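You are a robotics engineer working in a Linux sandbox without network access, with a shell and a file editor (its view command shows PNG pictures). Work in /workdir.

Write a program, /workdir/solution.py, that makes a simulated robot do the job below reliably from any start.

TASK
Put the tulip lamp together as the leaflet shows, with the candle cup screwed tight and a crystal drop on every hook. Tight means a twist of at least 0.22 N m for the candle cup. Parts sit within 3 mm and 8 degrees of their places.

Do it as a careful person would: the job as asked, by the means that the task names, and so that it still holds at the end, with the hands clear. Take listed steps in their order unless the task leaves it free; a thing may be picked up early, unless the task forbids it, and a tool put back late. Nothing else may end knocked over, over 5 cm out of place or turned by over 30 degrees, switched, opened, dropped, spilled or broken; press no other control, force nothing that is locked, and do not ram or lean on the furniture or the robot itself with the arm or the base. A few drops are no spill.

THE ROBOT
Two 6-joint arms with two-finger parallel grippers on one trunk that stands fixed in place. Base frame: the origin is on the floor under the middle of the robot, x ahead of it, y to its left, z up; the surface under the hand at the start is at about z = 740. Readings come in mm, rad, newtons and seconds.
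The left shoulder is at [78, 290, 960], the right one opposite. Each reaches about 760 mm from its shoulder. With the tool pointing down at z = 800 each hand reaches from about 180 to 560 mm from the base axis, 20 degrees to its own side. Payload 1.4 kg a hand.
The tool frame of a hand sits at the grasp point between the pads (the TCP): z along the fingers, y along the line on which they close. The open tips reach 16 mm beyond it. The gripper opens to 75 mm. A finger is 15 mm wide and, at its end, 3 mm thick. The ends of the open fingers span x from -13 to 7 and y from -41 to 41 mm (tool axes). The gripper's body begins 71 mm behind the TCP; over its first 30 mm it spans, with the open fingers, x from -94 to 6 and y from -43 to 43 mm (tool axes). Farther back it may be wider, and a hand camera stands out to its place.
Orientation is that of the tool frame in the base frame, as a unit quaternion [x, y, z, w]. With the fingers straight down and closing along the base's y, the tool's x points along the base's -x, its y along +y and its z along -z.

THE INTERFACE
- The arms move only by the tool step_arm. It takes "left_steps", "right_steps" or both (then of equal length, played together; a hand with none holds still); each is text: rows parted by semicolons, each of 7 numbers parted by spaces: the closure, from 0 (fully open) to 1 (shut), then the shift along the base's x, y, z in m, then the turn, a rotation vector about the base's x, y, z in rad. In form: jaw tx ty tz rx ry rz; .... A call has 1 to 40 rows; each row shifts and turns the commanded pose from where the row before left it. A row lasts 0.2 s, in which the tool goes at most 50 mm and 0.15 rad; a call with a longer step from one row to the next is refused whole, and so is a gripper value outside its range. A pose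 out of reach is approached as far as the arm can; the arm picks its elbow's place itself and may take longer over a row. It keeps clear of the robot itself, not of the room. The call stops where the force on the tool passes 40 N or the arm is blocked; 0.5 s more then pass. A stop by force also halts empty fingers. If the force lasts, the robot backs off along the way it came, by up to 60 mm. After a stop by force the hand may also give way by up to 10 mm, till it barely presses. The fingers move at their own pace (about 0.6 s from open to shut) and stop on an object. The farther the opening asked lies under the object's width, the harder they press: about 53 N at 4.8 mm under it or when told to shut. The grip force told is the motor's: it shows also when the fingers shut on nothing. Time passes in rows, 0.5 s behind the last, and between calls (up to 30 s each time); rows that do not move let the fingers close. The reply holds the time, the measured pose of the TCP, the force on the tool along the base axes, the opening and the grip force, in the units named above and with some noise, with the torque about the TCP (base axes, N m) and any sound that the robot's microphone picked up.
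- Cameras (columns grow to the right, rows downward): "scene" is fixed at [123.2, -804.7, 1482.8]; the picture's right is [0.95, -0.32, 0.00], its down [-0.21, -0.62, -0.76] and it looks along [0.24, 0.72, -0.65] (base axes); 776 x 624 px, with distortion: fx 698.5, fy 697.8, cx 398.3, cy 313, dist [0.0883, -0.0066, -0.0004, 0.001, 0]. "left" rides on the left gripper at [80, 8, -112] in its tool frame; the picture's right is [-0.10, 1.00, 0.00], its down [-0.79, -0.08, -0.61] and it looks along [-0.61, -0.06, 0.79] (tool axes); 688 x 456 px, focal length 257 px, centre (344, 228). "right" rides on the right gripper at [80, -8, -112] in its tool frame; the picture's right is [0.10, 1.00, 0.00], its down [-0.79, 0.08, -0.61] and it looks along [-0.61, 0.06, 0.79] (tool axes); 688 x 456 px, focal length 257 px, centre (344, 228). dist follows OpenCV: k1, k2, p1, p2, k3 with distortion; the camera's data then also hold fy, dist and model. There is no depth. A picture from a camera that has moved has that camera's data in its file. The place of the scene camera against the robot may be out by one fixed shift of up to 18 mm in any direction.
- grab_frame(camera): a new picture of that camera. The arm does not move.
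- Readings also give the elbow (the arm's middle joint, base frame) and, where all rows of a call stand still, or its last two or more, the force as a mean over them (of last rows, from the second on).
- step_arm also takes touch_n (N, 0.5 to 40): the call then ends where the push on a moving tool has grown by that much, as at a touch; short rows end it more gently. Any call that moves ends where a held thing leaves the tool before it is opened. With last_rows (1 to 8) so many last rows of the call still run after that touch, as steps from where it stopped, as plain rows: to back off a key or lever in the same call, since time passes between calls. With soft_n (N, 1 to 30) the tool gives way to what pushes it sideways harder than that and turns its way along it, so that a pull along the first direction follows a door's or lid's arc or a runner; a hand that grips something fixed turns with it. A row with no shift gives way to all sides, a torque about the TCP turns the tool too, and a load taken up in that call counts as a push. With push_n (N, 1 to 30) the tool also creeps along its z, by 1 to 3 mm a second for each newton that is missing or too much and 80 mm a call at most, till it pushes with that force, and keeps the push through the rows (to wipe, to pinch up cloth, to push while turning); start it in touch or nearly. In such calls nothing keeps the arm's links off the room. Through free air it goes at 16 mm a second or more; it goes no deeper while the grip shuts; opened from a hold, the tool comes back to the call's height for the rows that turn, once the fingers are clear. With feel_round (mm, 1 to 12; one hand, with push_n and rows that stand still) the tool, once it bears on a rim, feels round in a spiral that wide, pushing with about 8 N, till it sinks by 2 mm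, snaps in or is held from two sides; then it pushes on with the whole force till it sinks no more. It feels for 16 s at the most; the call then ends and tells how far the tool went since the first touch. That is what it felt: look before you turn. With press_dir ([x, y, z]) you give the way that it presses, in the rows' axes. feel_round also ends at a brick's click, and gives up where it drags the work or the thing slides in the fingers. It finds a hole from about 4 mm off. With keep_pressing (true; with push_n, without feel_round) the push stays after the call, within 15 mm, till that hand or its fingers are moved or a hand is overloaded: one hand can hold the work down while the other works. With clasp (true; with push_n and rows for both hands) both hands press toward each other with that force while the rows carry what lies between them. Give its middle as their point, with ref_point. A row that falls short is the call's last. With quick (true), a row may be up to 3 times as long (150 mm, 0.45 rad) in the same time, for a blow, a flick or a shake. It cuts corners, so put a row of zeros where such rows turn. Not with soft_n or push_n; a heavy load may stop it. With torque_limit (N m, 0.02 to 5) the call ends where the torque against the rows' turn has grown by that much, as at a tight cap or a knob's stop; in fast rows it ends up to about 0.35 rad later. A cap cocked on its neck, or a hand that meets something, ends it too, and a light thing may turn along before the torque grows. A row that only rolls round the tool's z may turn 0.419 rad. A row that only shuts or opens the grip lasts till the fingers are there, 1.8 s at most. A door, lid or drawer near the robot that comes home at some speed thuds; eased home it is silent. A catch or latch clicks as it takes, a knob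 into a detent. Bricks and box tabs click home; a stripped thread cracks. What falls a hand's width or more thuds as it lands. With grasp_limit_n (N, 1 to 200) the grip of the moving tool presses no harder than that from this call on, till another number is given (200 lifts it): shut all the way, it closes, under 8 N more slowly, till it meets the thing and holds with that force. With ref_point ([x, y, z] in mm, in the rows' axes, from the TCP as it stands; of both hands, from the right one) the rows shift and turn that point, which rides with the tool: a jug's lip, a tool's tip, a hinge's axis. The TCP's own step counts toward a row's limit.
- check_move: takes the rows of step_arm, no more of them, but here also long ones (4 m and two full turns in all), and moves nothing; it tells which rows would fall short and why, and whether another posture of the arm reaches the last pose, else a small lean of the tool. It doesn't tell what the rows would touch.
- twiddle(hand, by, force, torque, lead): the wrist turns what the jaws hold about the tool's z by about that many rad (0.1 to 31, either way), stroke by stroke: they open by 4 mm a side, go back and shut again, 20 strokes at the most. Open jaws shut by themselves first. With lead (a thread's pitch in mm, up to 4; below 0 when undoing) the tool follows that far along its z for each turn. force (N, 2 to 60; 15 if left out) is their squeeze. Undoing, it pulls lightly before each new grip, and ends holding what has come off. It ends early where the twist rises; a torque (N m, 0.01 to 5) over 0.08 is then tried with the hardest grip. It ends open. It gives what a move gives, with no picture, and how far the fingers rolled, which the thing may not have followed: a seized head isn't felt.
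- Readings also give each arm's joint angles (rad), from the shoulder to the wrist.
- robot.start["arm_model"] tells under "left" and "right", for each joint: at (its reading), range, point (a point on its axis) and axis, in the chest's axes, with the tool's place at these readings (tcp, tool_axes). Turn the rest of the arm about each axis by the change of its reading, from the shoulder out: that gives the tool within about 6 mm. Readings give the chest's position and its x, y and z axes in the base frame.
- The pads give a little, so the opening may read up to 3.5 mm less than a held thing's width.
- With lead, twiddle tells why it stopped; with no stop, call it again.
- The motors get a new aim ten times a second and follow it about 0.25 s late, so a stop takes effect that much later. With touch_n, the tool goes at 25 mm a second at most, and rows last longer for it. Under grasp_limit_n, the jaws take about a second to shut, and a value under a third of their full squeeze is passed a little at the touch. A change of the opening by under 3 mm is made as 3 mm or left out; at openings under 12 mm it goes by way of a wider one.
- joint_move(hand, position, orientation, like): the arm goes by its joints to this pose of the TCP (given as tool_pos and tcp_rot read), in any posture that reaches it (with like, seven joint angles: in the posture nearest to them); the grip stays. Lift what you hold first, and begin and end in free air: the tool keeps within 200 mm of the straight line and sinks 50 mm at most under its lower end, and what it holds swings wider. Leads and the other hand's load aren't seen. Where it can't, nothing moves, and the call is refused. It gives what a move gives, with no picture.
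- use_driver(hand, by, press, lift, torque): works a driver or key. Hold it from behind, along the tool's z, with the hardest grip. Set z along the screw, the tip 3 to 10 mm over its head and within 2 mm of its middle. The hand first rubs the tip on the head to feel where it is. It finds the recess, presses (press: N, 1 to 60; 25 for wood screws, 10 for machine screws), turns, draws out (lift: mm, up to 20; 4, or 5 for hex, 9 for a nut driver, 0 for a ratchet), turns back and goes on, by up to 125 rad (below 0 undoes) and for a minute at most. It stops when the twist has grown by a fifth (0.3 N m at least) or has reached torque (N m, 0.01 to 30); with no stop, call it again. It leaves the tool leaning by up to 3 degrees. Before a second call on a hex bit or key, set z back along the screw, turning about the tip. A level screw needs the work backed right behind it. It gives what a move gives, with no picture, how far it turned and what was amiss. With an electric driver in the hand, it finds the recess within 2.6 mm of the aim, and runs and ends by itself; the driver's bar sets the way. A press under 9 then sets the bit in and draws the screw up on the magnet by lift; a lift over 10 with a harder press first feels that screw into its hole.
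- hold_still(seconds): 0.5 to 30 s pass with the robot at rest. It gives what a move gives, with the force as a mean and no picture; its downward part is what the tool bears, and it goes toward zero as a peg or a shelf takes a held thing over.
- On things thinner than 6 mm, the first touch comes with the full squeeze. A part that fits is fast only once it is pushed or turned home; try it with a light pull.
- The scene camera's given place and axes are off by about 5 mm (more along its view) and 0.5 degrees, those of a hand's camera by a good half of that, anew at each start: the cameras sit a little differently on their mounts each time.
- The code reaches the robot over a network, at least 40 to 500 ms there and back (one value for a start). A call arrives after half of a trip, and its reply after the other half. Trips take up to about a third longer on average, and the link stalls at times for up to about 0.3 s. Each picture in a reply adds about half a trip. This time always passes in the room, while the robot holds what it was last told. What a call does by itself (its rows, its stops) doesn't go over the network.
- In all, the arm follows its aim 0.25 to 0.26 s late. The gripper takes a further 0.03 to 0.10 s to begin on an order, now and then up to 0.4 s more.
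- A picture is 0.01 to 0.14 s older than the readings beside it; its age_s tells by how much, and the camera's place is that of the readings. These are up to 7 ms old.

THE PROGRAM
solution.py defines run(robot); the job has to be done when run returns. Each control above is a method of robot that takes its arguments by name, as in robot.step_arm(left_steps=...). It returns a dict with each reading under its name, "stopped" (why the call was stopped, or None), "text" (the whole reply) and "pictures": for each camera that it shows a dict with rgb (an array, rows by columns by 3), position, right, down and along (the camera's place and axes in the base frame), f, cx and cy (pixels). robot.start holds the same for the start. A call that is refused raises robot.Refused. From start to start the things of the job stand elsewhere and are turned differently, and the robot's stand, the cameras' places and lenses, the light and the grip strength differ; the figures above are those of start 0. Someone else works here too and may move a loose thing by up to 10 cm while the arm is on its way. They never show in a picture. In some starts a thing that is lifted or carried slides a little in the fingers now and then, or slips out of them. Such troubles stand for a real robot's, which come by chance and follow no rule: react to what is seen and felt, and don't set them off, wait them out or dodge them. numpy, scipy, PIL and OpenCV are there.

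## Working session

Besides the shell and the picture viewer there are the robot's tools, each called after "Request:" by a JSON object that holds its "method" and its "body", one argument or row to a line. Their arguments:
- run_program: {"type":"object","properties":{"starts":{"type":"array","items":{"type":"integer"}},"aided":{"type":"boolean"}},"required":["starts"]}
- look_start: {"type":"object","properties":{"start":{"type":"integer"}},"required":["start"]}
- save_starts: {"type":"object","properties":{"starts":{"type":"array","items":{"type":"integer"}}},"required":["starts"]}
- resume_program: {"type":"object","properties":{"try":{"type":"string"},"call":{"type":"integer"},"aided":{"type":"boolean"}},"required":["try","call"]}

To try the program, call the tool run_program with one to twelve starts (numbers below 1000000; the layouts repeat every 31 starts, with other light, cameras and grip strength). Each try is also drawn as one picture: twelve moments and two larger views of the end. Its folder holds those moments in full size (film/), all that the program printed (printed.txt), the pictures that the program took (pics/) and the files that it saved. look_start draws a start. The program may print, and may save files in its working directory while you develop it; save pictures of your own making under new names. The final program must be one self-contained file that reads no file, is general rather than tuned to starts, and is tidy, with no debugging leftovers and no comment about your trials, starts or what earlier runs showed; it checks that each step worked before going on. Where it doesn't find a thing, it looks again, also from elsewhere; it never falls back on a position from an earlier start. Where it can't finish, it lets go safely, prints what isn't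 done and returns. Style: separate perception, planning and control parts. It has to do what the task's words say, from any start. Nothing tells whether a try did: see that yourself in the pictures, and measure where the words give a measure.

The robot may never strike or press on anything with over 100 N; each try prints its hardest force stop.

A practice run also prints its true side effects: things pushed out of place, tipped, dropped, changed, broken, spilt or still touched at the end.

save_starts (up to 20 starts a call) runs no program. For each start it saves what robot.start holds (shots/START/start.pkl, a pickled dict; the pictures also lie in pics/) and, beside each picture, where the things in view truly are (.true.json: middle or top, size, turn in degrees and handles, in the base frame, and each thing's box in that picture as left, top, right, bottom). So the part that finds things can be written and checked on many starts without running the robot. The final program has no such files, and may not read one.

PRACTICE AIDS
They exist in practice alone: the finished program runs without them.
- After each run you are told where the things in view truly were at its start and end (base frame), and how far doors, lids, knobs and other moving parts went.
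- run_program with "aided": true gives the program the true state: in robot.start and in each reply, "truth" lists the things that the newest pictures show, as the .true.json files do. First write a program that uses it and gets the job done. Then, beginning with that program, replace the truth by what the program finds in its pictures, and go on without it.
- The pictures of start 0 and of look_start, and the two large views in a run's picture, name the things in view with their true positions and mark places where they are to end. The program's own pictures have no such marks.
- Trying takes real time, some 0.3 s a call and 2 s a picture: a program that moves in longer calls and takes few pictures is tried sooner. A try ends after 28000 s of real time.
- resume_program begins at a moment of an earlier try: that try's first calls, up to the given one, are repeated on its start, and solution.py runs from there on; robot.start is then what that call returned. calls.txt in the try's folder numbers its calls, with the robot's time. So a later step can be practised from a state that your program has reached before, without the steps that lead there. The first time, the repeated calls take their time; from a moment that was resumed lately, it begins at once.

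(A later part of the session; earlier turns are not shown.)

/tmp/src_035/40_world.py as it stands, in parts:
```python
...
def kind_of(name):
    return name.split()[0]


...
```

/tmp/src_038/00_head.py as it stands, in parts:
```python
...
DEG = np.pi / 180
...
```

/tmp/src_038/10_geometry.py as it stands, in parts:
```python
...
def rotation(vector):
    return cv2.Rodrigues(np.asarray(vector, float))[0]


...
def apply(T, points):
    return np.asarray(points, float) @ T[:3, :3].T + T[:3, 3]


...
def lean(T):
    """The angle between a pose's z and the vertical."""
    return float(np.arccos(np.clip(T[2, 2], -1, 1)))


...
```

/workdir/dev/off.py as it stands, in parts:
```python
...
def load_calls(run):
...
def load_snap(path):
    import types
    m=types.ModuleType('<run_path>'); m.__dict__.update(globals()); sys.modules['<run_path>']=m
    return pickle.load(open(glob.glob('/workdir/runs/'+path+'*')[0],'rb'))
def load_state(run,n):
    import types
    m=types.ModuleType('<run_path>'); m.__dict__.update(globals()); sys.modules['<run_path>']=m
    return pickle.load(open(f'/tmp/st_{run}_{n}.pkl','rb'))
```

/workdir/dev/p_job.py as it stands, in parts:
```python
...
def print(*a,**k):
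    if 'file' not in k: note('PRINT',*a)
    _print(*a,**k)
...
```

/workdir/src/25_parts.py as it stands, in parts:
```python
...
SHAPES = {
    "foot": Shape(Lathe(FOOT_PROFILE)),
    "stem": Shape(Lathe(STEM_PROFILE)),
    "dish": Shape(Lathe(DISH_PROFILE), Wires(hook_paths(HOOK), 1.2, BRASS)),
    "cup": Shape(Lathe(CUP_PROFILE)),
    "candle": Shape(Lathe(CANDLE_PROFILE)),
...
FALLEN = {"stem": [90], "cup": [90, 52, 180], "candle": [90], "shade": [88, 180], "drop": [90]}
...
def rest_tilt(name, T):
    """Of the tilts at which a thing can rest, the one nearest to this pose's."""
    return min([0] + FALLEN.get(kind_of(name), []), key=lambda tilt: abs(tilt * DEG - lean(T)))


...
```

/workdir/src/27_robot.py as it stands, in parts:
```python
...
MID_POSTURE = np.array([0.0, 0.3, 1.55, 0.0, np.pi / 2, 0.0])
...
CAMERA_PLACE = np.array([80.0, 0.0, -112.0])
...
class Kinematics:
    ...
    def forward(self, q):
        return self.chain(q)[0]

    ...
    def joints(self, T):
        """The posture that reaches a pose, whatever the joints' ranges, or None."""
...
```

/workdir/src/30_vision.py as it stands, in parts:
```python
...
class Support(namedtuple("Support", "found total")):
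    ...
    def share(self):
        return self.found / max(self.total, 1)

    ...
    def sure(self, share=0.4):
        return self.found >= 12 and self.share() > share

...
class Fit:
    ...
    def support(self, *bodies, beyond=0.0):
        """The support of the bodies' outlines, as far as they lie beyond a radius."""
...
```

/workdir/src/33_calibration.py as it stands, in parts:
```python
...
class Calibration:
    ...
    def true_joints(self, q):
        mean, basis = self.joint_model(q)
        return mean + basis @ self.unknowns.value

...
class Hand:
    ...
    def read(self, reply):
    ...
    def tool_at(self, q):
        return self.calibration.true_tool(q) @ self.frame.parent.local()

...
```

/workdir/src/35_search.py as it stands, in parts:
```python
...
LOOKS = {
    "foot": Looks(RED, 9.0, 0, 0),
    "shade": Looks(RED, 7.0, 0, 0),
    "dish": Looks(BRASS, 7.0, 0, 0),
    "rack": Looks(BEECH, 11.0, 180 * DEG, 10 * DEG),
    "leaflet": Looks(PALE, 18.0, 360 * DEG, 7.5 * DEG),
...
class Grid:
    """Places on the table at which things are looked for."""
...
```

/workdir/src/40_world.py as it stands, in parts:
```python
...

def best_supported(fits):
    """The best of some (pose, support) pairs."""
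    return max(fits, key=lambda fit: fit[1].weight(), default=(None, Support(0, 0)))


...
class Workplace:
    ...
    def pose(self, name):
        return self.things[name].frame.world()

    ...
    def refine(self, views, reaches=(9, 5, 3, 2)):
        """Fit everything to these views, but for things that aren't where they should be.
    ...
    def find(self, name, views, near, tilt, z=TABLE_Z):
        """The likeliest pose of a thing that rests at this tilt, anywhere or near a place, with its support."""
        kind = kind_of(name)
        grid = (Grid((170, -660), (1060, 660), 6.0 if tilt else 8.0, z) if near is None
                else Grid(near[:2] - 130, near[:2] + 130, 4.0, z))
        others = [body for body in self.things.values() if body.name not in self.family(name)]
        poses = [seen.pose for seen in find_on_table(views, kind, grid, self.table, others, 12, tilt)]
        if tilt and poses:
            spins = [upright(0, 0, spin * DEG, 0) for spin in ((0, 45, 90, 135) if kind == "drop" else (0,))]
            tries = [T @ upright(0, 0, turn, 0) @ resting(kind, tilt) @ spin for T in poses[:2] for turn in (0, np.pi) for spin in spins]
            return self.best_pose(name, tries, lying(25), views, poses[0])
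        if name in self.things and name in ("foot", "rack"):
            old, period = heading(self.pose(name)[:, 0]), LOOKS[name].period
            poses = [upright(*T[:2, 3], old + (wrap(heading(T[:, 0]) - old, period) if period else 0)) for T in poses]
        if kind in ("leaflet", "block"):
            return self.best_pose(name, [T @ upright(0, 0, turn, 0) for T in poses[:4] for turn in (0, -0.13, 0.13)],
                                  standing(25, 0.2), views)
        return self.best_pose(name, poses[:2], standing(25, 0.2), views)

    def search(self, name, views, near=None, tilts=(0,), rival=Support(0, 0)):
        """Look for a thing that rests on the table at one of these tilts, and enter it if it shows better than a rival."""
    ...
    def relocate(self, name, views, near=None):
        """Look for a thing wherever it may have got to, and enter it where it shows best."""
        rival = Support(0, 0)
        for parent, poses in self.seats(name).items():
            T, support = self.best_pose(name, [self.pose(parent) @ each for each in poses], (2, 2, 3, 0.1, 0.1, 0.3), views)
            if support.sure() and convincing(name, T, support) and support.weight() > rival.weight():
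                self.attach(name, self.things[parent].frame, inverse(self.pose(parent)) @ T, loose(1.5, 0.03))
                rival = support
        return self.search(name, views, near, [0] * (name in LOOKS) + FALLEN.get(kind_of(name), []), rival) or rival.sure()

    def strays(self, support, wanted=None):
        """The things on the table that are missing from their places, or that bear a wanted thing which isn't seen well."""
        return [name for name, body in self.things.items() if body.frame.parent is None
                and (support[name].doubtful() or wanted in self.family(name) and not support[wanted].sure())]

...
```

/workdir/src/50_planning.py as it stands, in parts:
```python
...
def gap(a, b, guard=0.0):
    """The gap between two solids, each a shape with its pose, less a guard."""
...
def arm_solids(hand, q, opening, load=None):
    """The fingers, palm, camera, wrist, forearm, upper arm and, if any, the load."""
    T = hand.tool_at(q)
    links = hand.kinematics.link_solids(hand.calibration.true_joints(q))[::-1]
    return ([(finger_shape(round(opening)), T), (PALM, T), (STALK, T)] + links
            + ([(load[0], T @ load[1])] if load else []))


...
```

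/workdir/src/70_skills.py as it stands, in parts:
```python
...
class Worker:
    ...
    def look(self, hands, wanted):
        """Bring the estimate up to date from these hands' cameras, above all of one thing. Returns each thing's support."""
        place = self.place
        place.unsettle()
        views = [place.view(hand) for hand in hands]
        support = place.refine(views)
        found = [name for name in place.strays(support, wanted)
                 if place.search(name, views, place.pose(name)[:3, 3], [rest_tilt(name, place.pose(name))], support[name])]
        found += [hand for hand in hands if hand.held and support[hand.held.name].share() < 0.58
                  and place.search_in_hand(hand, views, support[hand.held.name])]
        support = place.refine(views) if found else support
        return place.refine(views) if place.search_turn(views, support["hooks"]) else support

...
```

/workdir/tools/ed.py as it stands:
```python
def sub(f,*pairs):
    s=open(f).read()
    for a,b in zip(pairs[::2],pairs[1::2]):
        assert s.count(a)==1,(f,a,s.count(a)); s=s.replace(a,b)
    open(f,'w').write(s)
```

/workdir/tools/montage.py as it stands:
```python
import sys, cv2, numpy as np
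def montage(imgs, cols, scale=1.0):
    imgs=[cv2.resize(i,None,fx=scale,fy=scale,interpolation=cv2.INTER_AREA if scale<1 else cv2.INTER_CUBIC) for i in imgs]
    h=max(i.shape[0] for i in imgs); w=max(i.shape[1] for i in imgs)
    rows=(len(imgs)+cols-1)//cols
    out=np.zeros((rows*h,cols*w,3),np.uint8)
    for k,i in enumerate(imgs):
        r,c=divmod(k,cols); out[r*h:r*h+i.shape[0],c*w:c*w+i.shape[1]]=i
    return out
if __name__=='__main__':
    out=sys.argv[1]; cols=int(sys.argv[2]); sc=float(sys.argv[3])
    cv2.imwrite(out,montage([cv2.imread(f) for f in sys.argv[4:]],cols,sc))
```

```bash
cd /workdir && sed -n 585,600p runs/045_start186/log.txt | cut -c1-200 | sed 's/| candle.*//'; sed -n 290,300p runs/045_start216/log.txt | cut -c1-200 | sed 's/| cup.*//'; python3 dev/ov.py 045_start216 1.4 2 209 215; cp view/m.png /tmp/m1.png;  python3 dev/ov.py 045_start186 1.4 2 414 419; python3 -c "
import cv2,numpy as np
a,b=cv2.imread('/tmp/m1.png'),cv2.imread('view/m.png'); cv2.imwrite('view/m.png',np.vstack([a,b]))"
```

```text
 436  1100s  379c    follow R miss[ 0.5 -1.1 -0.4] q[-3  1  0 -3  0 -8] bias[  2   6 -10  10   0   1] load[0 0 0 0] F[ 0 -1  0] 
 438  1100s  387c    search shade True [651. 199.]
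 438  1100s  387c   relocate shade True [651. 199. 775.]
 438  1100s  390c  seek foot
 439  1116s  391c   follow L miss[-4.9  1.9 -0. ] q[  1 -20  20   0   0   2] bias[ -5  -2 -14  14  -3  -7] load[0 0 0 0] F[0 0 0] 
 440  1120s  391c   follow R miss[-1.8 -4.8 -1.8] q[-7 -9 19 -6 -1 -1] bias[ 0  2 -5  8 -1  0] load[0 0 0 0] F[1 1 0] 
 443  1120s  396c    search foot True [453.  70.]
 443  1120s  396c   relocate foot True [453.  70. 740.]
 443  1120s  397c fit shade
 443  1120s  397c  bring shade
 443  1120s  397c   make_handy shade
 443  1120s  408c    pick_up shade [..17]
 443  1120s  409c     approach shade Pick(left,tilt120,az0) [..1]
 444  1140s  409c      jaws L (64,) -> 64.1
 445  1144s  409c      follow L miss[-3.2  0.6  1.9] q[  0 -13  15   3  -1   0] bias[-6 -7 -9 15 -4 -7] load[0 0 0 0] F[1 0 0] 
 446  1144s  409c       search leaflet False 
 221   484s  208c   approach drop 3 Pick(right,tilt55,az0) [..1]
 222   508s  208c    jaws R (30,) -> 30.0
 223   514s  208c    follow R miss[-0.1  0.9 -0.1] q[ -1  -3  10 -14  -6   2] bias[ 2  1  2 -4  0  4] load[0 0 0 0] F[ 0  1 -1] 
 224   514s  208c    look R fo:61/199 ra:69/933 dr2:80/158 dr3:77/164 ho:38/23 
 225   517s  208c    follow R miss[-0.8  0.2 -0.8] q[  1  -3  10 -14   5   6] bias[ 3  0  6 -9  2  7] load[0 0 0 0] F[0 0 0] 
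 226   517s  209c    look R fo:54/201 ra:72/972 dr1:70/153 dr2:81/153 dr3:79/191 ho:34/23 
 227   519s  209c    follow R miss[-0.3  0.5 -0.7] q[  0   0   7 -13  -1   0] bias[  3   0   8 -13   2   7] load[0 0 0 0] F[-1  0  0] 
 227   519s  209c    trim R 0.74
 228   521s  209c   jaws R (0, 25) -> 14.6
 229   523s  209c   follow R miss[ 0.8 -0.5  1.9] q[ 1 -4 -5  8  0 -1] bias[  3  -2   7 -11   2   7] load[4 3 1 2] F[0 0 0] 
 230   523s  209c   look R fo:55/208 ra:71/745 dr1:71/153 dr2:79/185 dr3:67/276 ho:29/23 | drop 3 eye r556.7 side62.1 z-30.5 lean1.2 c[ -10.8 -556.8] z34.3 TRUE c[  -9. -556.] z34.0 t1 ft0
```

View /workdir/view/m.png

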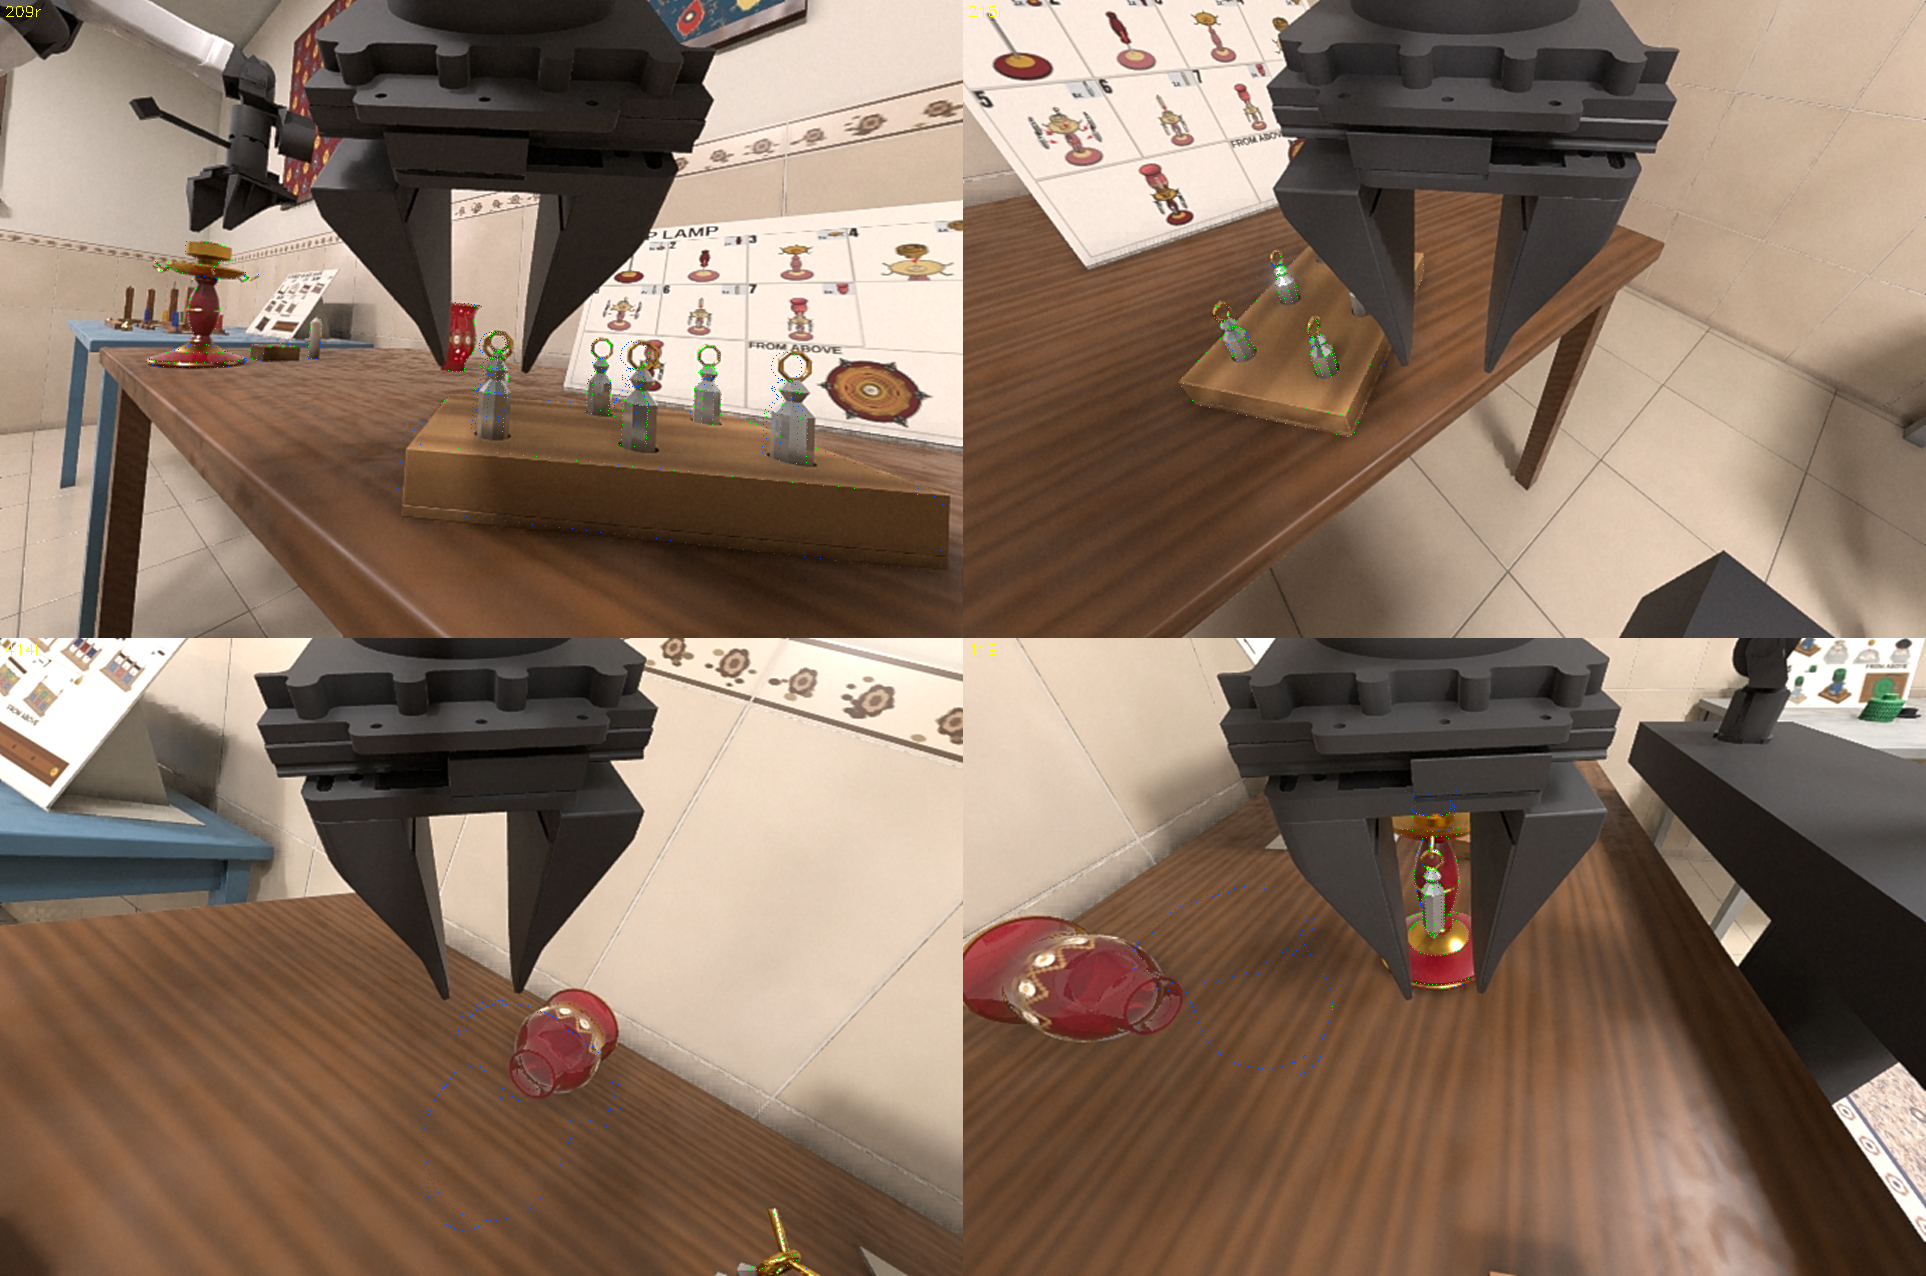

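```bash
cd /workdir && cat tools/ev | head -30; cat > /tmp/a.py <<'EOF'
exec(open('/workdir/dev/off.py').read())
C=load_calls('runs/045_start186'); last=None
for n,name,a,r in C:
    for t in r.get('truth',[]) or []:
        if 'shade' in t['name']:
            k=(tuple(t['centre']),t['tilt'])
            if k!=last: print(n,name,k,'last seen unchanged at',locals().get('seen'))
            last=k; seen=n
    if n>420: break
EOF
python3 /tmp/a.py | tail; sed -n 520,560p runs/045_start186/log.txt | cut -c1-170 | sed 's/| candle.*//'
```

```text
#!/bin/bash
# ev run fromcall count: events without the small moves
awk -v n=$2 '$1+0>=n' /workdir/runs/$1*/log.txt | grep -v -e nudge -e ' follow ' -e jaws -e ' park ' -e 'trim' -e '!! \(bring\|fit\|hang\|pick_up\|recover\)' -e back_out -e 'search foot True' -e 'seek foot' -e 'relocate foot True' -e ' bring ' | sed "s/ | \(stem\|cup\|candle\)\[ *-\?0\.[0-9] .*//; s/| drop . eye r5[678].*//; s/ \+[0-9]\+s \+[0-9]\+c//" | head -$3 | cut -c1-${W:-200}
0 start ((543.0, 195.0, 801.0), 0) last seen unchanged at None
25 step_arm ((704.0, 182.0, 780.0), 88) last seen unchanged at 24
26 grab_frame ((704.0, 181.0, 779.0), 88) last seen unchanged at 25
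 386  1006s  363c    follow L miss[ 0.2  0.9 -1.4] q[-4  5  2 -8  0 -1] bias[  0 -11  -9  19   0  -2] load[ 3  4  0 -1] F[-1  0  0] 
 387  1006s  363c    look L ca:76/74 
 387  1006s  363c   park R [..14]
 388  1011s  363c    follow R miss[-2.4  0.3 -1.1] q[-2  3  3  7  2  1] bias[ 0 -2 -8  9  2 -2] load[0 0 0 0] F[ 1 -1  0] 
 389  1018s  364c   follow L miss[ 2.2 -0.   0.8] q[ -2  11 -20  11  -1  -4] bias[ -1  -7 -14  23  -1  -4] load[9 6 1 0] F[ 0  0 -1] 
 389  1018s  364c   watch L [..4] Way0.0
 390  1023s  365c    follow R miss[-1.5  0.7 -3.6] q[ 1  4  3  3 -4  3] bias[ 1 -2 -7 10  1 -1] load[0 0 0 0] F[0 0 0] 
 390  1023s  365c  enter candle L -0.52
 392  1023s  366c    search shade False 
 392  1023s  366c   look LR fo:68/1265 sh:3/174 di:69/847 cu:68/353 ca:72/113 dr2:86/156 ho:49/113 
 393  1027s  366c   follow L miss[ 2.8 -1.7  0.1] q[-1  7 -8 -6 -1  0] bias[ -1  -5 -17  21  -1  -4] load[8 6 1 0] F[-1  1 -2] 
 395  1027s  367c    search shade False 
 395  1027s  367c   look LR fo:68/1385 sh:4/210 di:70/935 cu:69/346 ca:77/112 dr2:86/156 ho:47/119 
 396  1030s  367c    nudge [-12.   -3.5] [-2.9 -0.4 -0.8 -6.7 -1.8  0.9]
 397  1032s  367c    nudge [-8.8 -7.4] [-0.1  0.1  0.1 -4.1 -7.5 -0.5]
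 398  1033s  367c    nudge [-4.9 -0.4] [ 1.9  0.  -1.5 -7.7  0.7  1. ]
 399  1034s  367c    nudge [4.1 3.2] [ 0.2  0.2  0.6  7.2  0.8 -1. ]
 400  1036s  367c    nudge [-3.6  2.6] [ 0.  -0.6 -0.5 -2.3  4.7  0.6]
 400  1036s  367c   trim L 0.44
 402  1036s  368c    search shade False 
 402  1036s  368c   look LR fo:68/1307 sh:3/192 di:70/877 cu:70/352 ca:73/113 dr2:89/160 ho:54/114 
 402  1036s  368c   trim L 0.32
 403  1040s  368c   follow L miss[ 0.2  0.5 -1.2] q[-1  5 -4  4  0  0] bias[ -1  -5 -17  12  -2  -4] load[9 6 1 0] F[-3  2 -1] 
 405  1040s  370c    search shade False 
 405  1040s  371c   look LR fo:68/1415 sh:4/223 di:69/969 cu:71/344 ca:69/74 dr2:88/166 ho:37/118 
 406  1046s  371c  follow L miss[-0.8 -0.7 -4.3] q[ 0  7  5 -4 -5 -2] bias[ -1  -5 -17  12  -2  -4] load[9 6 1 0] F[ 3 -1  1] 
 406  1046s  371c  let_go L foot [..6]
 407  1047s  371c   jaws L (48,) -> 47.9
 409  1050s  371c   follow L miss[-0.5 -0.6 -0.3] q[ 2  4 -5  6  1  1] bias[ -1  -3 -19  14  -2  -4] load[0 0 0 0] F[-1  1 -1] 
 411  1050s  372c   search shade False 
 411  1050s  374c  look LR fo:68/1461 sh:3/210 di:68/924 st:28/50 cu:72/315 dr2:81/155 ho:41/116 
 411  1050s  374c fit shade
 411  1050s  374c  bring shade
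 411  1050s  374c   make_handy shade
 411  1050s  375c   pick_up shade
 411  1050s  375c    approach shade Pick(left,tilt34,az49) [..1]
 412  1057s  375c     jaws L (26,) -> 25.9
 413  1060s  376c     follow L miss[-5.9  1.9 -7.4] q[-5  2 19  2 -4  4] bias[ -3  -3 -14  14  -3  -2] load[0 0 0 0] F[0 1 0] 
 414  1060s  376c      search shade False 
 414  1060s  376c     look L sh:1/308 ho:65/17 
 414  1060s  376c     !! approach the shade isn't where it was
```

```bash
cd /workdir && sed -n 1,48p runs/045_start186/log.txt | cut -c1-220; cat > /tmp/a.py <<'EOF'
exec(open('/workdir/dev/off.py').read())
C=load_calls('runs/045_start186')
for n,name,a,r in C[22:28]:
    print(n,name,r['clock'],r['stopped'],np.round(r['left_tool_pos']),np.round(r['right_tool_pos']),[l for l in r['text'].split('\n') if ':' not in l or 'sound' in l or 'heard' in l])
    print('   ',[(t['name'][:8],t['centre'],t['tilt']) for t in r.get('truth',[]) if 'drop' not in t['name']])
EOF
python3 /tmp/a.py; python3 dev/ov.py 045_start186 1.2 2 21,raw 23,raw 26,raw 28,raw
```

```text
   0     0s    1c survey
   1     2s    1c  jaws L (0,) -> 0.0
   2     3s    1c  jaws R (0,) -> 0.0
   2     3s    1c  park L
   3     6s    1c   follow L miss[-0.8  1.1  0.6] q[-3 -3  0  1  2 -8] bias[-1 -1  0  0  1 -3] load[0 0 0 0] F[-1  1 -1] 
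   4     6s    1c  park R
   5    10s    1c   follow R miss[ 0.3 -0.6 -2. ] q[-1  2  7 -7  0 -3] bias[ 0  1  2 -3  0 -1] load[0 0 0 0] F[-1  0 -1] 
   6    10s    1c  views_from [..4]
   6    10s    1c   park R
   7    14s    1c   follow L miss[-0.7 -0.3 -0.7] q[4 3 0 3 5 6] bias[ 0  0  0  1  2 -1] load[0 0 0 0] F[ 0  0 -1] 
   9    17s    1c   follow L miss[ 2.4  0.2 -0.8] q[-1  7 -6 -4 -1  1] bias[ 0  3 -2  0  2  0] load[0 0 0 0] F[-3  0 -2] 
  11    20s    1c   follow L miss[-0.2 -0.2  1.2] q[ 0  0 -5  5  0  3] bias[ 0  3 -4  2  2  1] load[0 0 0 0] F[1 0 1] 
  13    23s    1c   follow L miss[ 1.  -0.8 -1.3] q[ 6  3  3 -5  1  2] bias[ 2  4 -3  0  2  1] load[0 0 0 0] F[ 0 -1  0] 
  14    23s    1c   park L
  15    26s    1c   follow R miss[-1.3 -0.4  1.8] q[ 0 -1 -6 10 -1  2] bias[0 0 0 1 0 0] load[0 0 0 0] F[-1 -1 -1] 
  17    30s    2c   follow R miss[1.8 3.5 0.8] q[ 10   7 -12   5   3   9] bias[ 3  3 -4  3  1  3] load[0 0 0 0] F[-2  0  0] 
  19    32s    2c   follow R miss[ 0.6 -0.  -1.2] q[ 1  4  0 -1  2  6] bias[ 3  4 -4  2  2  5] load[0 0 0 0] F[ 0 -1  0] 
  21    36s    2c   follow R miss[-1.2  0.  -1.6] q[-3 -6 11 -6 -2 -7] bias[2 2 0 0 1 2] load[0 0 0 0] F[ 0 -1  0] 
  23    36s    5c  search foot True [506.  48.]
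  23    36s    5c  search shade True [548. 202.]
  23    36s    7c  search dish True [277.  36.]
  23    36s   10c  search rack True [ 407. -226.]
  23    36s   17c  search leaflet True [ 646. -340.]
  23    36s   18c  search stem True [268. 221.]
  23    36s   18c  search cup True [424. 187.]
  23    36s   21c  search block True [362. 346.]
  23    36s   21c  search candle True [255. 343.]
  23    36s   24c set_foot
  23    36s   28c  turning ('left', 'tilt 15 start 430 stroke 210')
  23    36s   37c  pick_up foot
  23    36s   38c   approach foot Pick(left,tilt30,az0) [..1]
  24    68s   38c    jaws L (45,) -> 45.4
  25    72s   38c    follow L miss[-2.2  1.4  0.8] q[-2 -8  7  4 -6 -2] bias[1 1 0 2 0 1] load[0 0 0 0] F[ 1 -1  0] 
  26    72s   38c     search shade False 
  26    72s   38c    look L fo:72/365 sh:2/147 ra:81/525
  27    75s   38c    follow L miss[0.6 0.5 0.1] q[-2  3 -6  5 -2 -1] bias[ 1  2 -2  4  0  1] load[0 0 0 0] F[-1  0 -1] 
  28    75s   39c     search shade False 
  28    75s   39c    look L fo:73/428 sh:1/137 ra:77/468
  29    78s   39c    follow L miss[ 1.5 -0.6  1.8] q[-1 -1 -2 -3 -1 -4] bias[ 1  2 -3  2  0  1] load[0 0 0 0] F[0 0 0] 
  30    79s   39c     nudge [-9.3  1.4] [ -0.1   0.1   0.4 -10.2   1.6  -0.8]
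  30    79s   39c    trim L 0.12
  31    80s   39c   jaws L (0, 200) -> 7.6
  32    83s   39c   follow L miss[-1.  -1.8 -1.2] q[  5  -1   8 -10   2   0] bias[1 1 0 0 0 1] load[338 232  62   4] F[ 0 -1 -5] 
  33    83s   40c    search shade False 
  33    83s   40c   look L fo:79/410 sh:0/122 ra:78/457 | foot[0. 0. 0.] lean0.0 TRUE c[0. 0.] z31.0 t0 ft0
  33    83s   40c  set_down foot L
  34    87s   40c   follow L miss[-3.6  2.1 -4. ] q[3 1 9 6 6 3] bias[2 1 3 2 2 2] load[300 231  66   1] F[ 1  1 -7] 
  35    87s   40c    search shade False Traceback (most recent call last):
  File "/tmp/a.py", line 4, in <module>
    print(n,name,r['clock'],r['stopped'],np.round(r['left_tool_pos']),np.round(r['right_tool_pos']),[l for l in r['text'].split('\n') if ':' not in l or 'sound' in l or 'heard' in l])
                 ~^^^^^^^^^
KeyError: 'clock'
Traceback (most recent call last):
  File "/workdir/dev/ov.py", line 9, in <module>
    n,*box=a.split(','); n=int(n); c,p=next(iter(C[n]['pictures'].items())); im=np.clip(cv2.imread(p['file'])*1.3,0,255).astype(np.uint8)
                                       ~~~~^^^^^^^^^^^^^^^^^^^^^^^^^^^^^^^^
StopIteration
```

View /workdir/view/m.png

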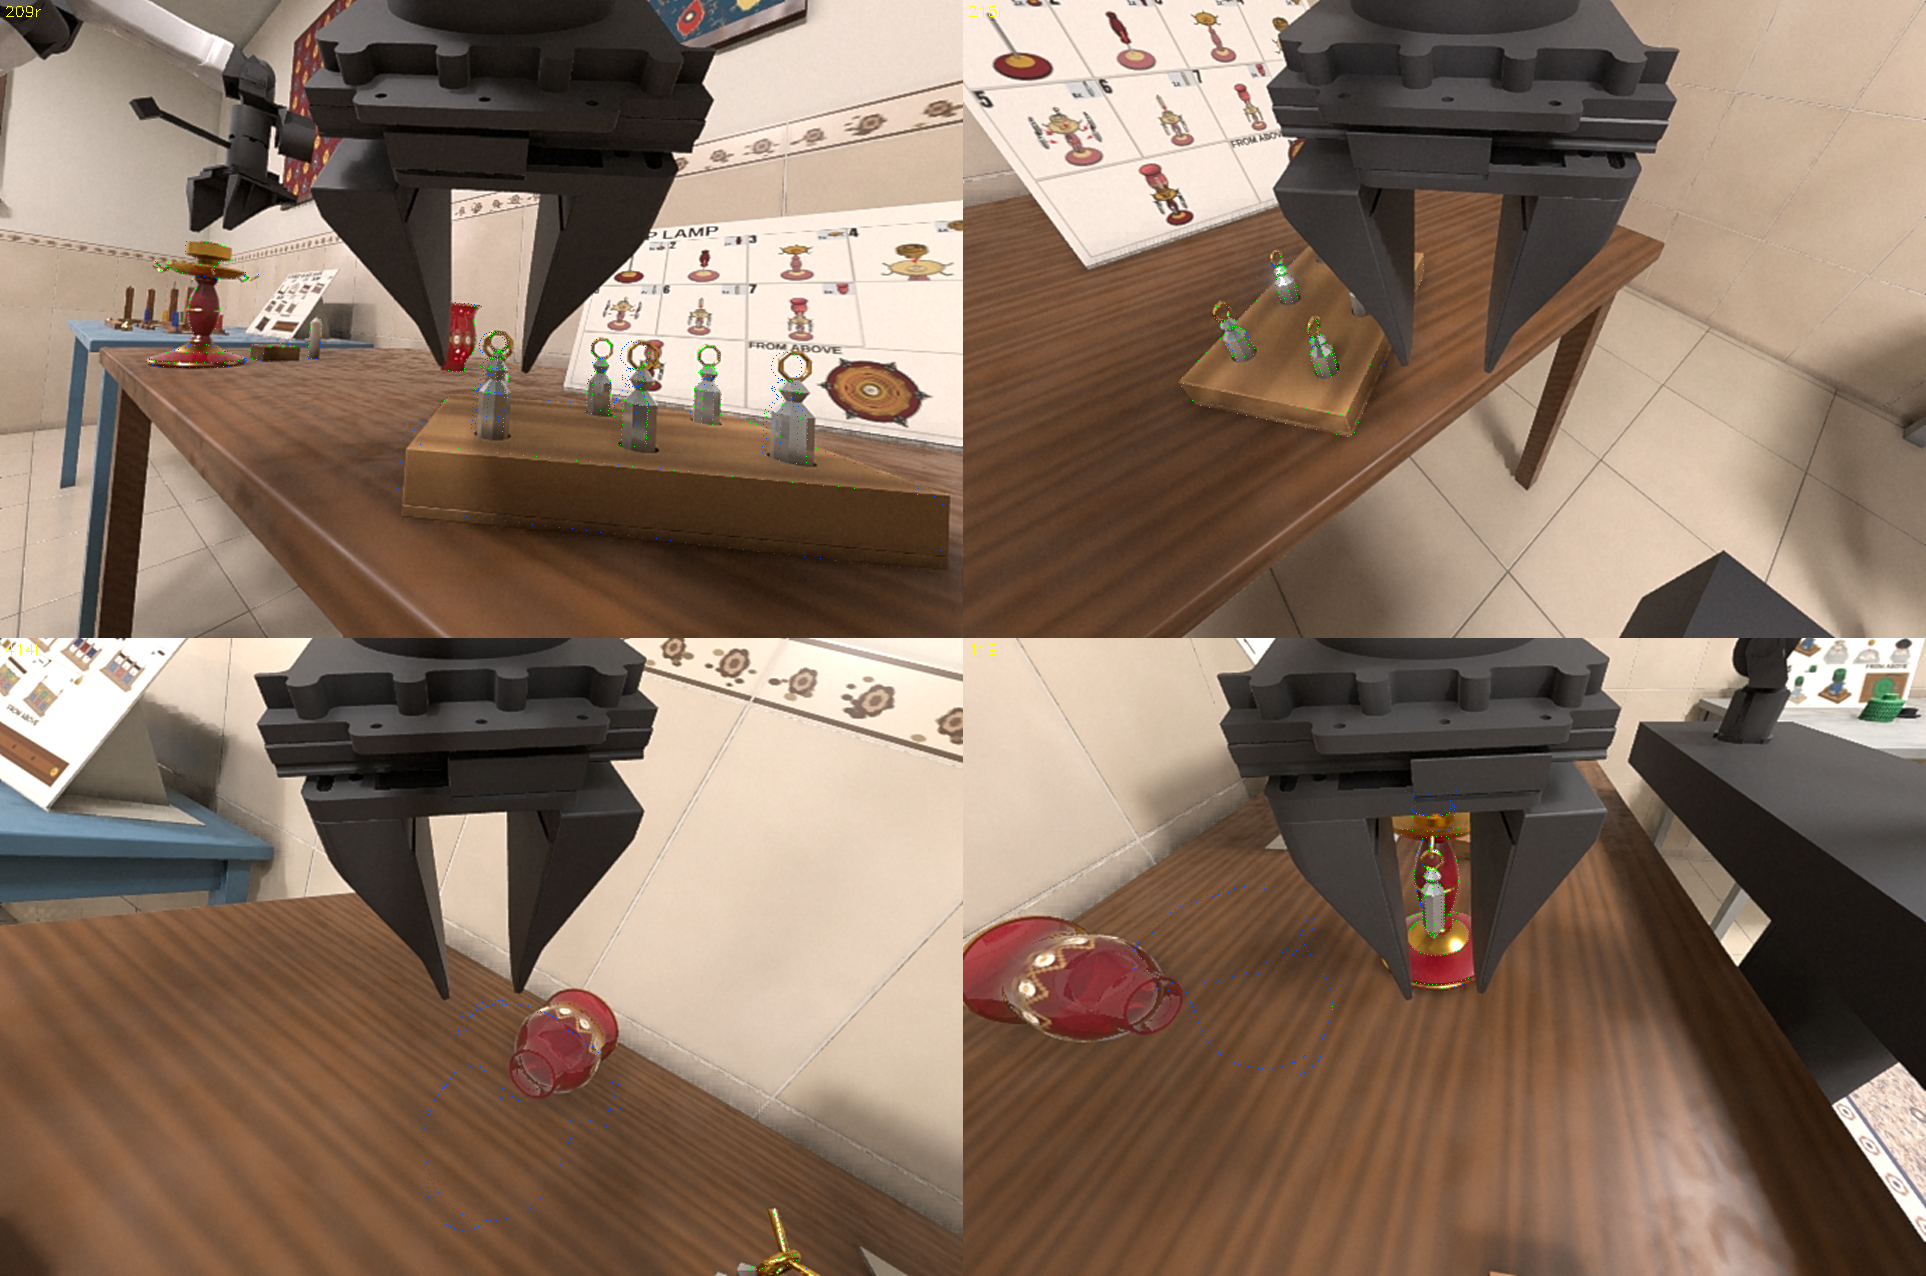

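```bash
cd /workdir && cat > /tmp/a.py <<'EOF'
exec(open('/workdir/dev/off.py').read())
np.set_printoptions(suppress=True,linewidth=200,precision=2)
C=load_calls('runs/045_start186')
for n,name,a,r in C[21:27]:
    print(n,name,r['stopped'],[l for l in r['text'].split('\n') if not l.startswith(('left_','right_','chest'))])
    print('   ',[(t['name'][:8],t['centre'],t['tilt']) for t in r.get('truth',[]) if 'drop' not in t['name']])
A=load_snap('045_start186/snap_s1'); A=A[0] if isinstance(A,tuple) else A
h=A.place.hands[0]; K=h.kinematics
rows=np.array([x.split() for x in C[25][2]['left_steps'].split(';')],float)
T=K.forward(A.motion.drives[h].command); sh=(SHAPES['shade'],A.place.pose('shade')); print(sh[1][:3,3])
for r in rows:
    T=pose(T[:3,3]+1000*r[1:4],rotation(r[4:])@T[:3,:3]); q=K.joints(T)
    print(q,np.round(h.tool_at(q)[:3,3]),[round(gap(s,sh,0)) for s in arm_solids(h,q,45)],np.round(apply(h.tool_at(q),CAMERA_PLACE)))
EOF
python3 /tmp/a.py
```

```text
21 step_arm None ['clock: 35.5', "right joints allow a turn about the tool's z of: [2.793, -1.396]"]
    [('lamp foo', [500.0, 42.0, 816.0], 0), ('lamp ste', [265.0, 216.0, 790.0], 0), ('drip dis', [273.0, 32.0, 747.0], 0), ('stub can', [252.0, 338.0, 780.0], 0), ('tulip sh', [543.0, 195.0, 801.0], 0), ('candle c', [420.0, 181.0, 760.0], 0), ('candle b', [360.0, 340.0, 752.0], 0), ('prism ra', [401.0, -229.0, 754.0], 0), ('leaflet', [639.0, -342.0, 873.0], 0)]
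22 grab_frame None ['taken']
    [('lamp foo', [500.0, 42.0, 816.0], 0), ('lamp ste', [265.0, 216.0, 790.0], 0), ('drip dis', [273.0, 32.0, 747.0], 0), ('stub can', [252.0, 338.0, 780.0], 0), ('tulip sh', [543.0, 195.0, 801.0], 0), ('candle c', [420.0, 181.0, 760.0], 0), ('candle b', [360.0, 340.0, 752.0], 0), ('prism ra', [401.0, -229.0, 754.0], 0), ('leaflet', [639.0, -342.0, 873.0], 0)]
23 grab_frame None ['taken']
    [('lamp foo', [500.0, 42.0, 816.0], 0), ('lamp ste', [265.0, 216.0, 790.0], 0), ('drip dis', [273.0, 32.0, 747.0], 0), ('stub can', [252.0, 338.0, 780.0], 0), ('tulip sh', [543.0, 195.0, 801.0], 0), ('candle c', [420.0, 181.0, 760.0], 0), ('candle b', [360.0, 340.0, 752.0], 0), ('prism ra', [401.0, -229.0, 754.0], 0), ('leaflet', [639.0, -342.0, 873.0], 0)]
24 step_arm None ['clock: 67.7', "left joints allow a turn about the tool's z of: [1.396, -2.793]"]
    [('lamp foo', [500.0, 42.0, 816.0], 0), ('lamp ste', [265.0, 216.0, 790.0], 0), ('drip dis', [273.0, 32.0, 747.0], 0), ('stub can', [252.0, 338.0, 780.0], 0), ('tulip sh', [543.0, 195.0, 801.0], 0), ('candle c', [420.0, 181.0, 760.0], 0), ('candle b', [360.0, 340.0, 752.0], 0), ('prism ra', [401.0, -229.0, 754.0], 0), ('leaflet', [639.0, -342.0, 873.0], 0)]
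25 step_arm None ['clock: 71.8', "left joints allow a turn about the tool's z of: [2.094, -2.094]"]
    [('lamp foo', [500.0, 42.0, 816.0], 0), ('lamp ste', [265.0, 216.0, 790.0], 0), ('drip dis', [273.0, 32.0, 747.0], 0), ('stub can', [252.0, 338.0, 780.0], 0), ('tulip sh', [704.0, 182.0, 780.0], 88), ('candle c', [420.0, 181.0, 760.0], 0), ('prism ra', [401.0, -229.0, 754.0], 0), ('candle b', [360.0, 340.0, 752.0], 0), ('leaflet', [639.0, -342.0, 873.0], 0)]
26 grab_frame None ['taken']
    [('lamp foo', [500.0, 42.0, 816.0], 0), ('lamp ste', [265.0, 216.0, 790.0], 0), ('drip dis', [273.0, 32.0, 747.0], 0), ('stub can', [252.0, 338.0, 780.0], 0), ('tulip sh', [704.0, 181.0, 779.0], 88), ('candle c', [420.0, 181.0, 760.0], 0), ('prism ra', [401.0, -229.0, 754.0], 0), ('leaflet', [639.0, -342.0, 873.0], 0)]
[546.89 202.25 740.  ]
[ 0.27 -0.28  2.52  0.17  1.01 -0.55] [338. 161. 911.] [97, 162, 170, 240, 313, 329] [269. 279. 922.]
[ 0.28 -0.15  2.45  0.09  1.01 -0.58] [366. 151. 906.] [76, 139, 140, 218, 290, 317] [300. 271. 916.]
[ 0.31  0.02  2.35 -0.02  1.02 -0.6 ] [404. 132. 898.] [52, 108, 98, 187, 257, 298] [343. 254. 906.]
[ 0.34  0.17  2.24 -0.1   1.03 -0.61] [439. 107. 890.] [38, 81, 60, 159, 225, 280] [382. 232. 894.]
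[ 0.39  0.32  2.12 -0.18  1.03 -0.62] [469.  78. 881.] [34, 59, 33, 135, 195, 262] [417. 205. 882.]
[ 0.43  0.45  2.   -0.24  1.04 -0.61] [496.  45. 872.] [43, 46, 30, 115, 166, 246] [448. 174. 868.]
[ 0.48  0.58  1.87 -0.29  1.05 -0.6 ] [518.   9. 862.] [61, 41, 21, 101, 139, 230] [475. 140. 855.]
[ 0.53  0.71  1.73 -0.32  1.06 -0.59] [536. -29. 852.] [87, 46, 27, 94, 116, 216] [497. 103. 840.]
[ 0.57  0.83  1.59 -0.35  1.07 -0.57] [549. -69. 842.] [118, 59, 47, 94, 96, 203] [515.  64. 825.]
[ 0.62  0.96  1.43 -0.37  1.08 -0.55] [ 557. -110.  832.] [152, 79, 53, 100, 80, 191] [529.  23. 810.]
[ 0.67  1.09  1.25 -0.37  1.09 -0.53] [ 561. -152.  821.] [188, 104, 90, 113, 68, 180] [538. -19. 795.]
[ 0.71  1.18  1.11 -0.36  1.09 -0.52] [ 561. -181.  814.] [214, 124, 117, 125, 62, 173] [542. -48. 784.]
[ 0.72  1.23  1.05 -0.36  1.09 -0.51] [ 561. -193.  811.] [225, 133, 129, 131, 60, 170] [543. -61. 779.]
[ 0.72  1.23  1.05 -0.36  1.09 -0.51] [ 561. -193.  811.] [225, 133, 129, 131, 60, 170] [543. -61. 779.]
[ 0.72  1.23  1.05 -0.36  1.09 -0.51] [ 561. -193.  811.] [225, 133, 129, 131, 60, 170] [543. -61. 779.]
[ 0.72  1.19  1.1  -0.37  1.08 -0.51] [ 556. -188.  815.] [220, 130, 124, 130, 65, 173] [538. -56. 783.]
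```

```bash
cd /workdir && sed -i "s#snap_s1')#snap_s1_')#; /^for n,name,a,r in C\[21/,+2d" /tmp/a.py && python3 /tmp/a.py; ls runs/045_start186/film | head; python3 - <<'EOF'
exec(open('/workdir/dev/off.py').read())
for s in ('1_','2_'):
    A=load_snap('045_start209/snap_s'+s); A=A[0] if isinstance(A,tuple) else A
    h=A.place.hands[1]
    print(s,np.round(1000*(h.calibration.true_joints(MID_POSTURE)-MID_POSTURE)))
EOF
```

```text
[546.94 201.48 740.  ]
[-0.37 -0.11  1.83  1.31  1.54 -0.55] [ 272.  403. 1000.] [211, 281, 355, 341, 337, 313] [ 184.  421. 1105.]
[-0.3  -0.06  1.8   1.25  1.54 -0.51] [300. 394. 995.] [187, 261, 331, 323, 325, 308] [ 209.  413. 1097.]
[-0.2   0.01  1.76  1.17  1.54 -0.45] [337. 375. 987.] [153, 233, 297, 298, 307, 300] [ 242.  397. 1084.]
[-0.11  0.08  1.73  1.09  1.54 -0.39] [371. 351. 979.] [120, 205, 262, 274, 288, 292] [ 273.  376. 1072.]
[-0.02  0.15  1.69  1.01  1.54 -0.33] [401. 322. 970.] [88, 180, 229, 252, 270, 284] [ 300.  352. 1058.]
[ 0.07  0.21  1.66  0.94  1.55 -0.28] [427. 290. 961.] [60, 156, 197, 232, 253, 276] [ 323.  324. 1045.]
[ 0.15  0.27  1.63  0.87  1.55 -0.23] [449. 255. 952.] [37, 136, 167, 214, 237, 268] [ 343.  294. 1030.]
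[ 0.23  0.33  1.6   0.8   1.55 -0.18] [466. 217. 942.] [32, 120, 142, 200, 222, 260] [ 359.  262. 1016.]
[ 0.31  0.38  1.57  0.73  1.55 -0.13] [479. 178. 933.] [30, 108, 121, 189, 209, 254] [ 371.  228. 1002.]
[ 0.39  0.44  1.54  0.67  1.55 -0.08] [487. 137. 923.] [30, 102, 107, 182, 197, 247] [379. 193. 987.]
[ 0.46  0.49  1.51  0.61  1.55 -0.04] [491.  96. 913.] [31, 102, 101, 180, 188, 242] [383. 158. 973.]
[ 0.51  0.53  1.49  0.56  1.55 -0.  ] [491.  67. 906.] [44, 105, 100, 180, 183, 238] [384. 133. 963.]
[0.54 0.54 1.48 0.54 1.55 0.01] [490.  55. 903.] [51, 108, 102, 181, 182, 237] [383. 122. 958.]
[0.54 0.54 1.48 0.54 1.55 0.01] [490.  55. 903.] [51, 108, 102, 181, 182, 237] [383. 122. 958.]
[0.54 0.54 1.48 0.54 1.55 0.01] [490.  55. 903.] [51, 108, 102, 181, 182, 237] [383. 122. 958.]
[ 0.53  0.52  1.5   0.56  1.54 -0.  ] [485.  60. 907.] [51, 110, 106, 184, 186, 240] [379. 128. 964.]
00_0s.png
01_36s.png
02_100s.png
03_148s.png
04_216s.png
05_303s.png
06_398s.png
07_584s.png
08_847s.png
09_1047s.png
1_ [  3.  -2.  24. 102.  28. -25.]
2_ [  3.   2.   4. 115.  28. -25.]
```

```bash
cd /workdir && python3 - <<'EOF'
import sys; sys.path.insert(0,'tools')
from ed import sub
sub('src/40_world.py','''        grid = (Grid((170, -660), (1060, 660), 6.0 if tilt else 8.0, z) if near is None
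                else Grid(near[:2] - 130, near[:2] + 130, 4.0, z))''',
'''        reach, spacing = (190, 5.0) if tilt and kind != "drop" else (130, 4.0)
        grid = (Grid((170, -660), (1060, 660), 6.0 if tilt else 8.0, z) if near is None
                else Grid(near[:2] - reach, near[:2] + reach, spacing, z))''',
'''        return self.search(name, views, near, [0] * (name in LOOKS) + FALLEN.get(kind_of(name), []), rival) or rival.sure()
''','''        return self.search(name, views, near, rest_tilts(name), rival) or rival.sure()

    def search_nearby(self, name, views, before):
        """Look for a thing that shows badly round its place; if there is no trace of it, it may have fallen over."""
        T, gone = self.pose(name), before.total > 60 and before.share() < 0.12
        return self.search(name, views, T[:3, 3], rest_tilts(name) if gone else [rest_tilt(name, T)], before)
''',
'''def best_supported(fits):''','''def rest_tilts(name):
    """The tilts at which a thing can rest on the table."""
    return [0] * (name in LOOKS) + FALLEN.get(kind_of(name), [])


def best_supported(fits):''')
sub('src/70_skills.py','''        found = [name for name in place.strays(support, wanted)
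                 if place.search(name, views, place.pose(name)[:3, 3], [rest_tilt(name, place.pose(name))], support[name])]
''','''        found = [name for name in place.strays(support, wanted) if place.search_nearby(name, views, support[name])]
''')
EOF
./build.sh; python3 dev/replay.py 045_start186 26 28 36; python3 dev/replay.py 045_start186 392 395 411; python3 dev/replay.py 045_start186 414 421; cat > /tmp/c.py <<'EOF'
exec(open('/workdir/dev/off.py').read())
import time
for n,k in ((26,1),(28,1),(36,1),(392,2),(395,2),(411,2),(414,1),(421,3)):
    try: A,V=load_state('045_start186',n)
    except Exception as e: print(n,e); continue
    V=V[-k:]; place=A.place
    for h in place.hands: h.calibration.stops=h.kinematics.range
    s=place.refine(V); t=time.time(); print(n,s['shade'],place.search_nearby('shade',V,s['shade']),np.round(apply(place.pose('shade'),SHAPES['shade'].middle)),round(lean(place.pose('shade'))/DEG),round(time.time()-t,1))
EOF
python3 /tmp/c.py; echo; grep -h "search .* False" runs/04[0125]*/log.txt | awk '{print $5}' | sort | uniq -c
```

```text
2818 solution.py
saved
saved
saved
26 Support(found=np.float64(3.1883156299591064), total=np.float64(147.0)) True [704. 187. 781.] 87 0.9
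28 Support(found=np.float64(2.3865833282470703), total=np.float64(137.0)) True [705. 187. 780.] 87 0.3
36 [Errno 2] No such file or directory: '/tmp/st_045_start186_36.pkl'
392 Support(found=np.float64(6.594002723693848), total=np.float64(174.0)) True [712. 189. 779.] 87 0.9
395 Support(found=np.float64(8.572178840637207), total=np.float64(210.0)) True [712. 189. 778.] 87 0.7
411 Support(found=np.float64(6.381967067718506), total=np.float64(210.0)) True [710. 188. 779.] 86 0.6
414 Support(found=np.float64(4.9246506690979), total=np.float64(308.0)) True [707. 188. 781.] 86 0.3
421 Support(found=np.float64(15.711304664611816), total=np.float64(359.0)) True [709. 188. 779.] 86 1.0

     32 block
     24 candle
     18 cup
     23 dish
      4 drop
     12 foot
     55 leaflet
     19 rack
     99 shade
      2 stem
```

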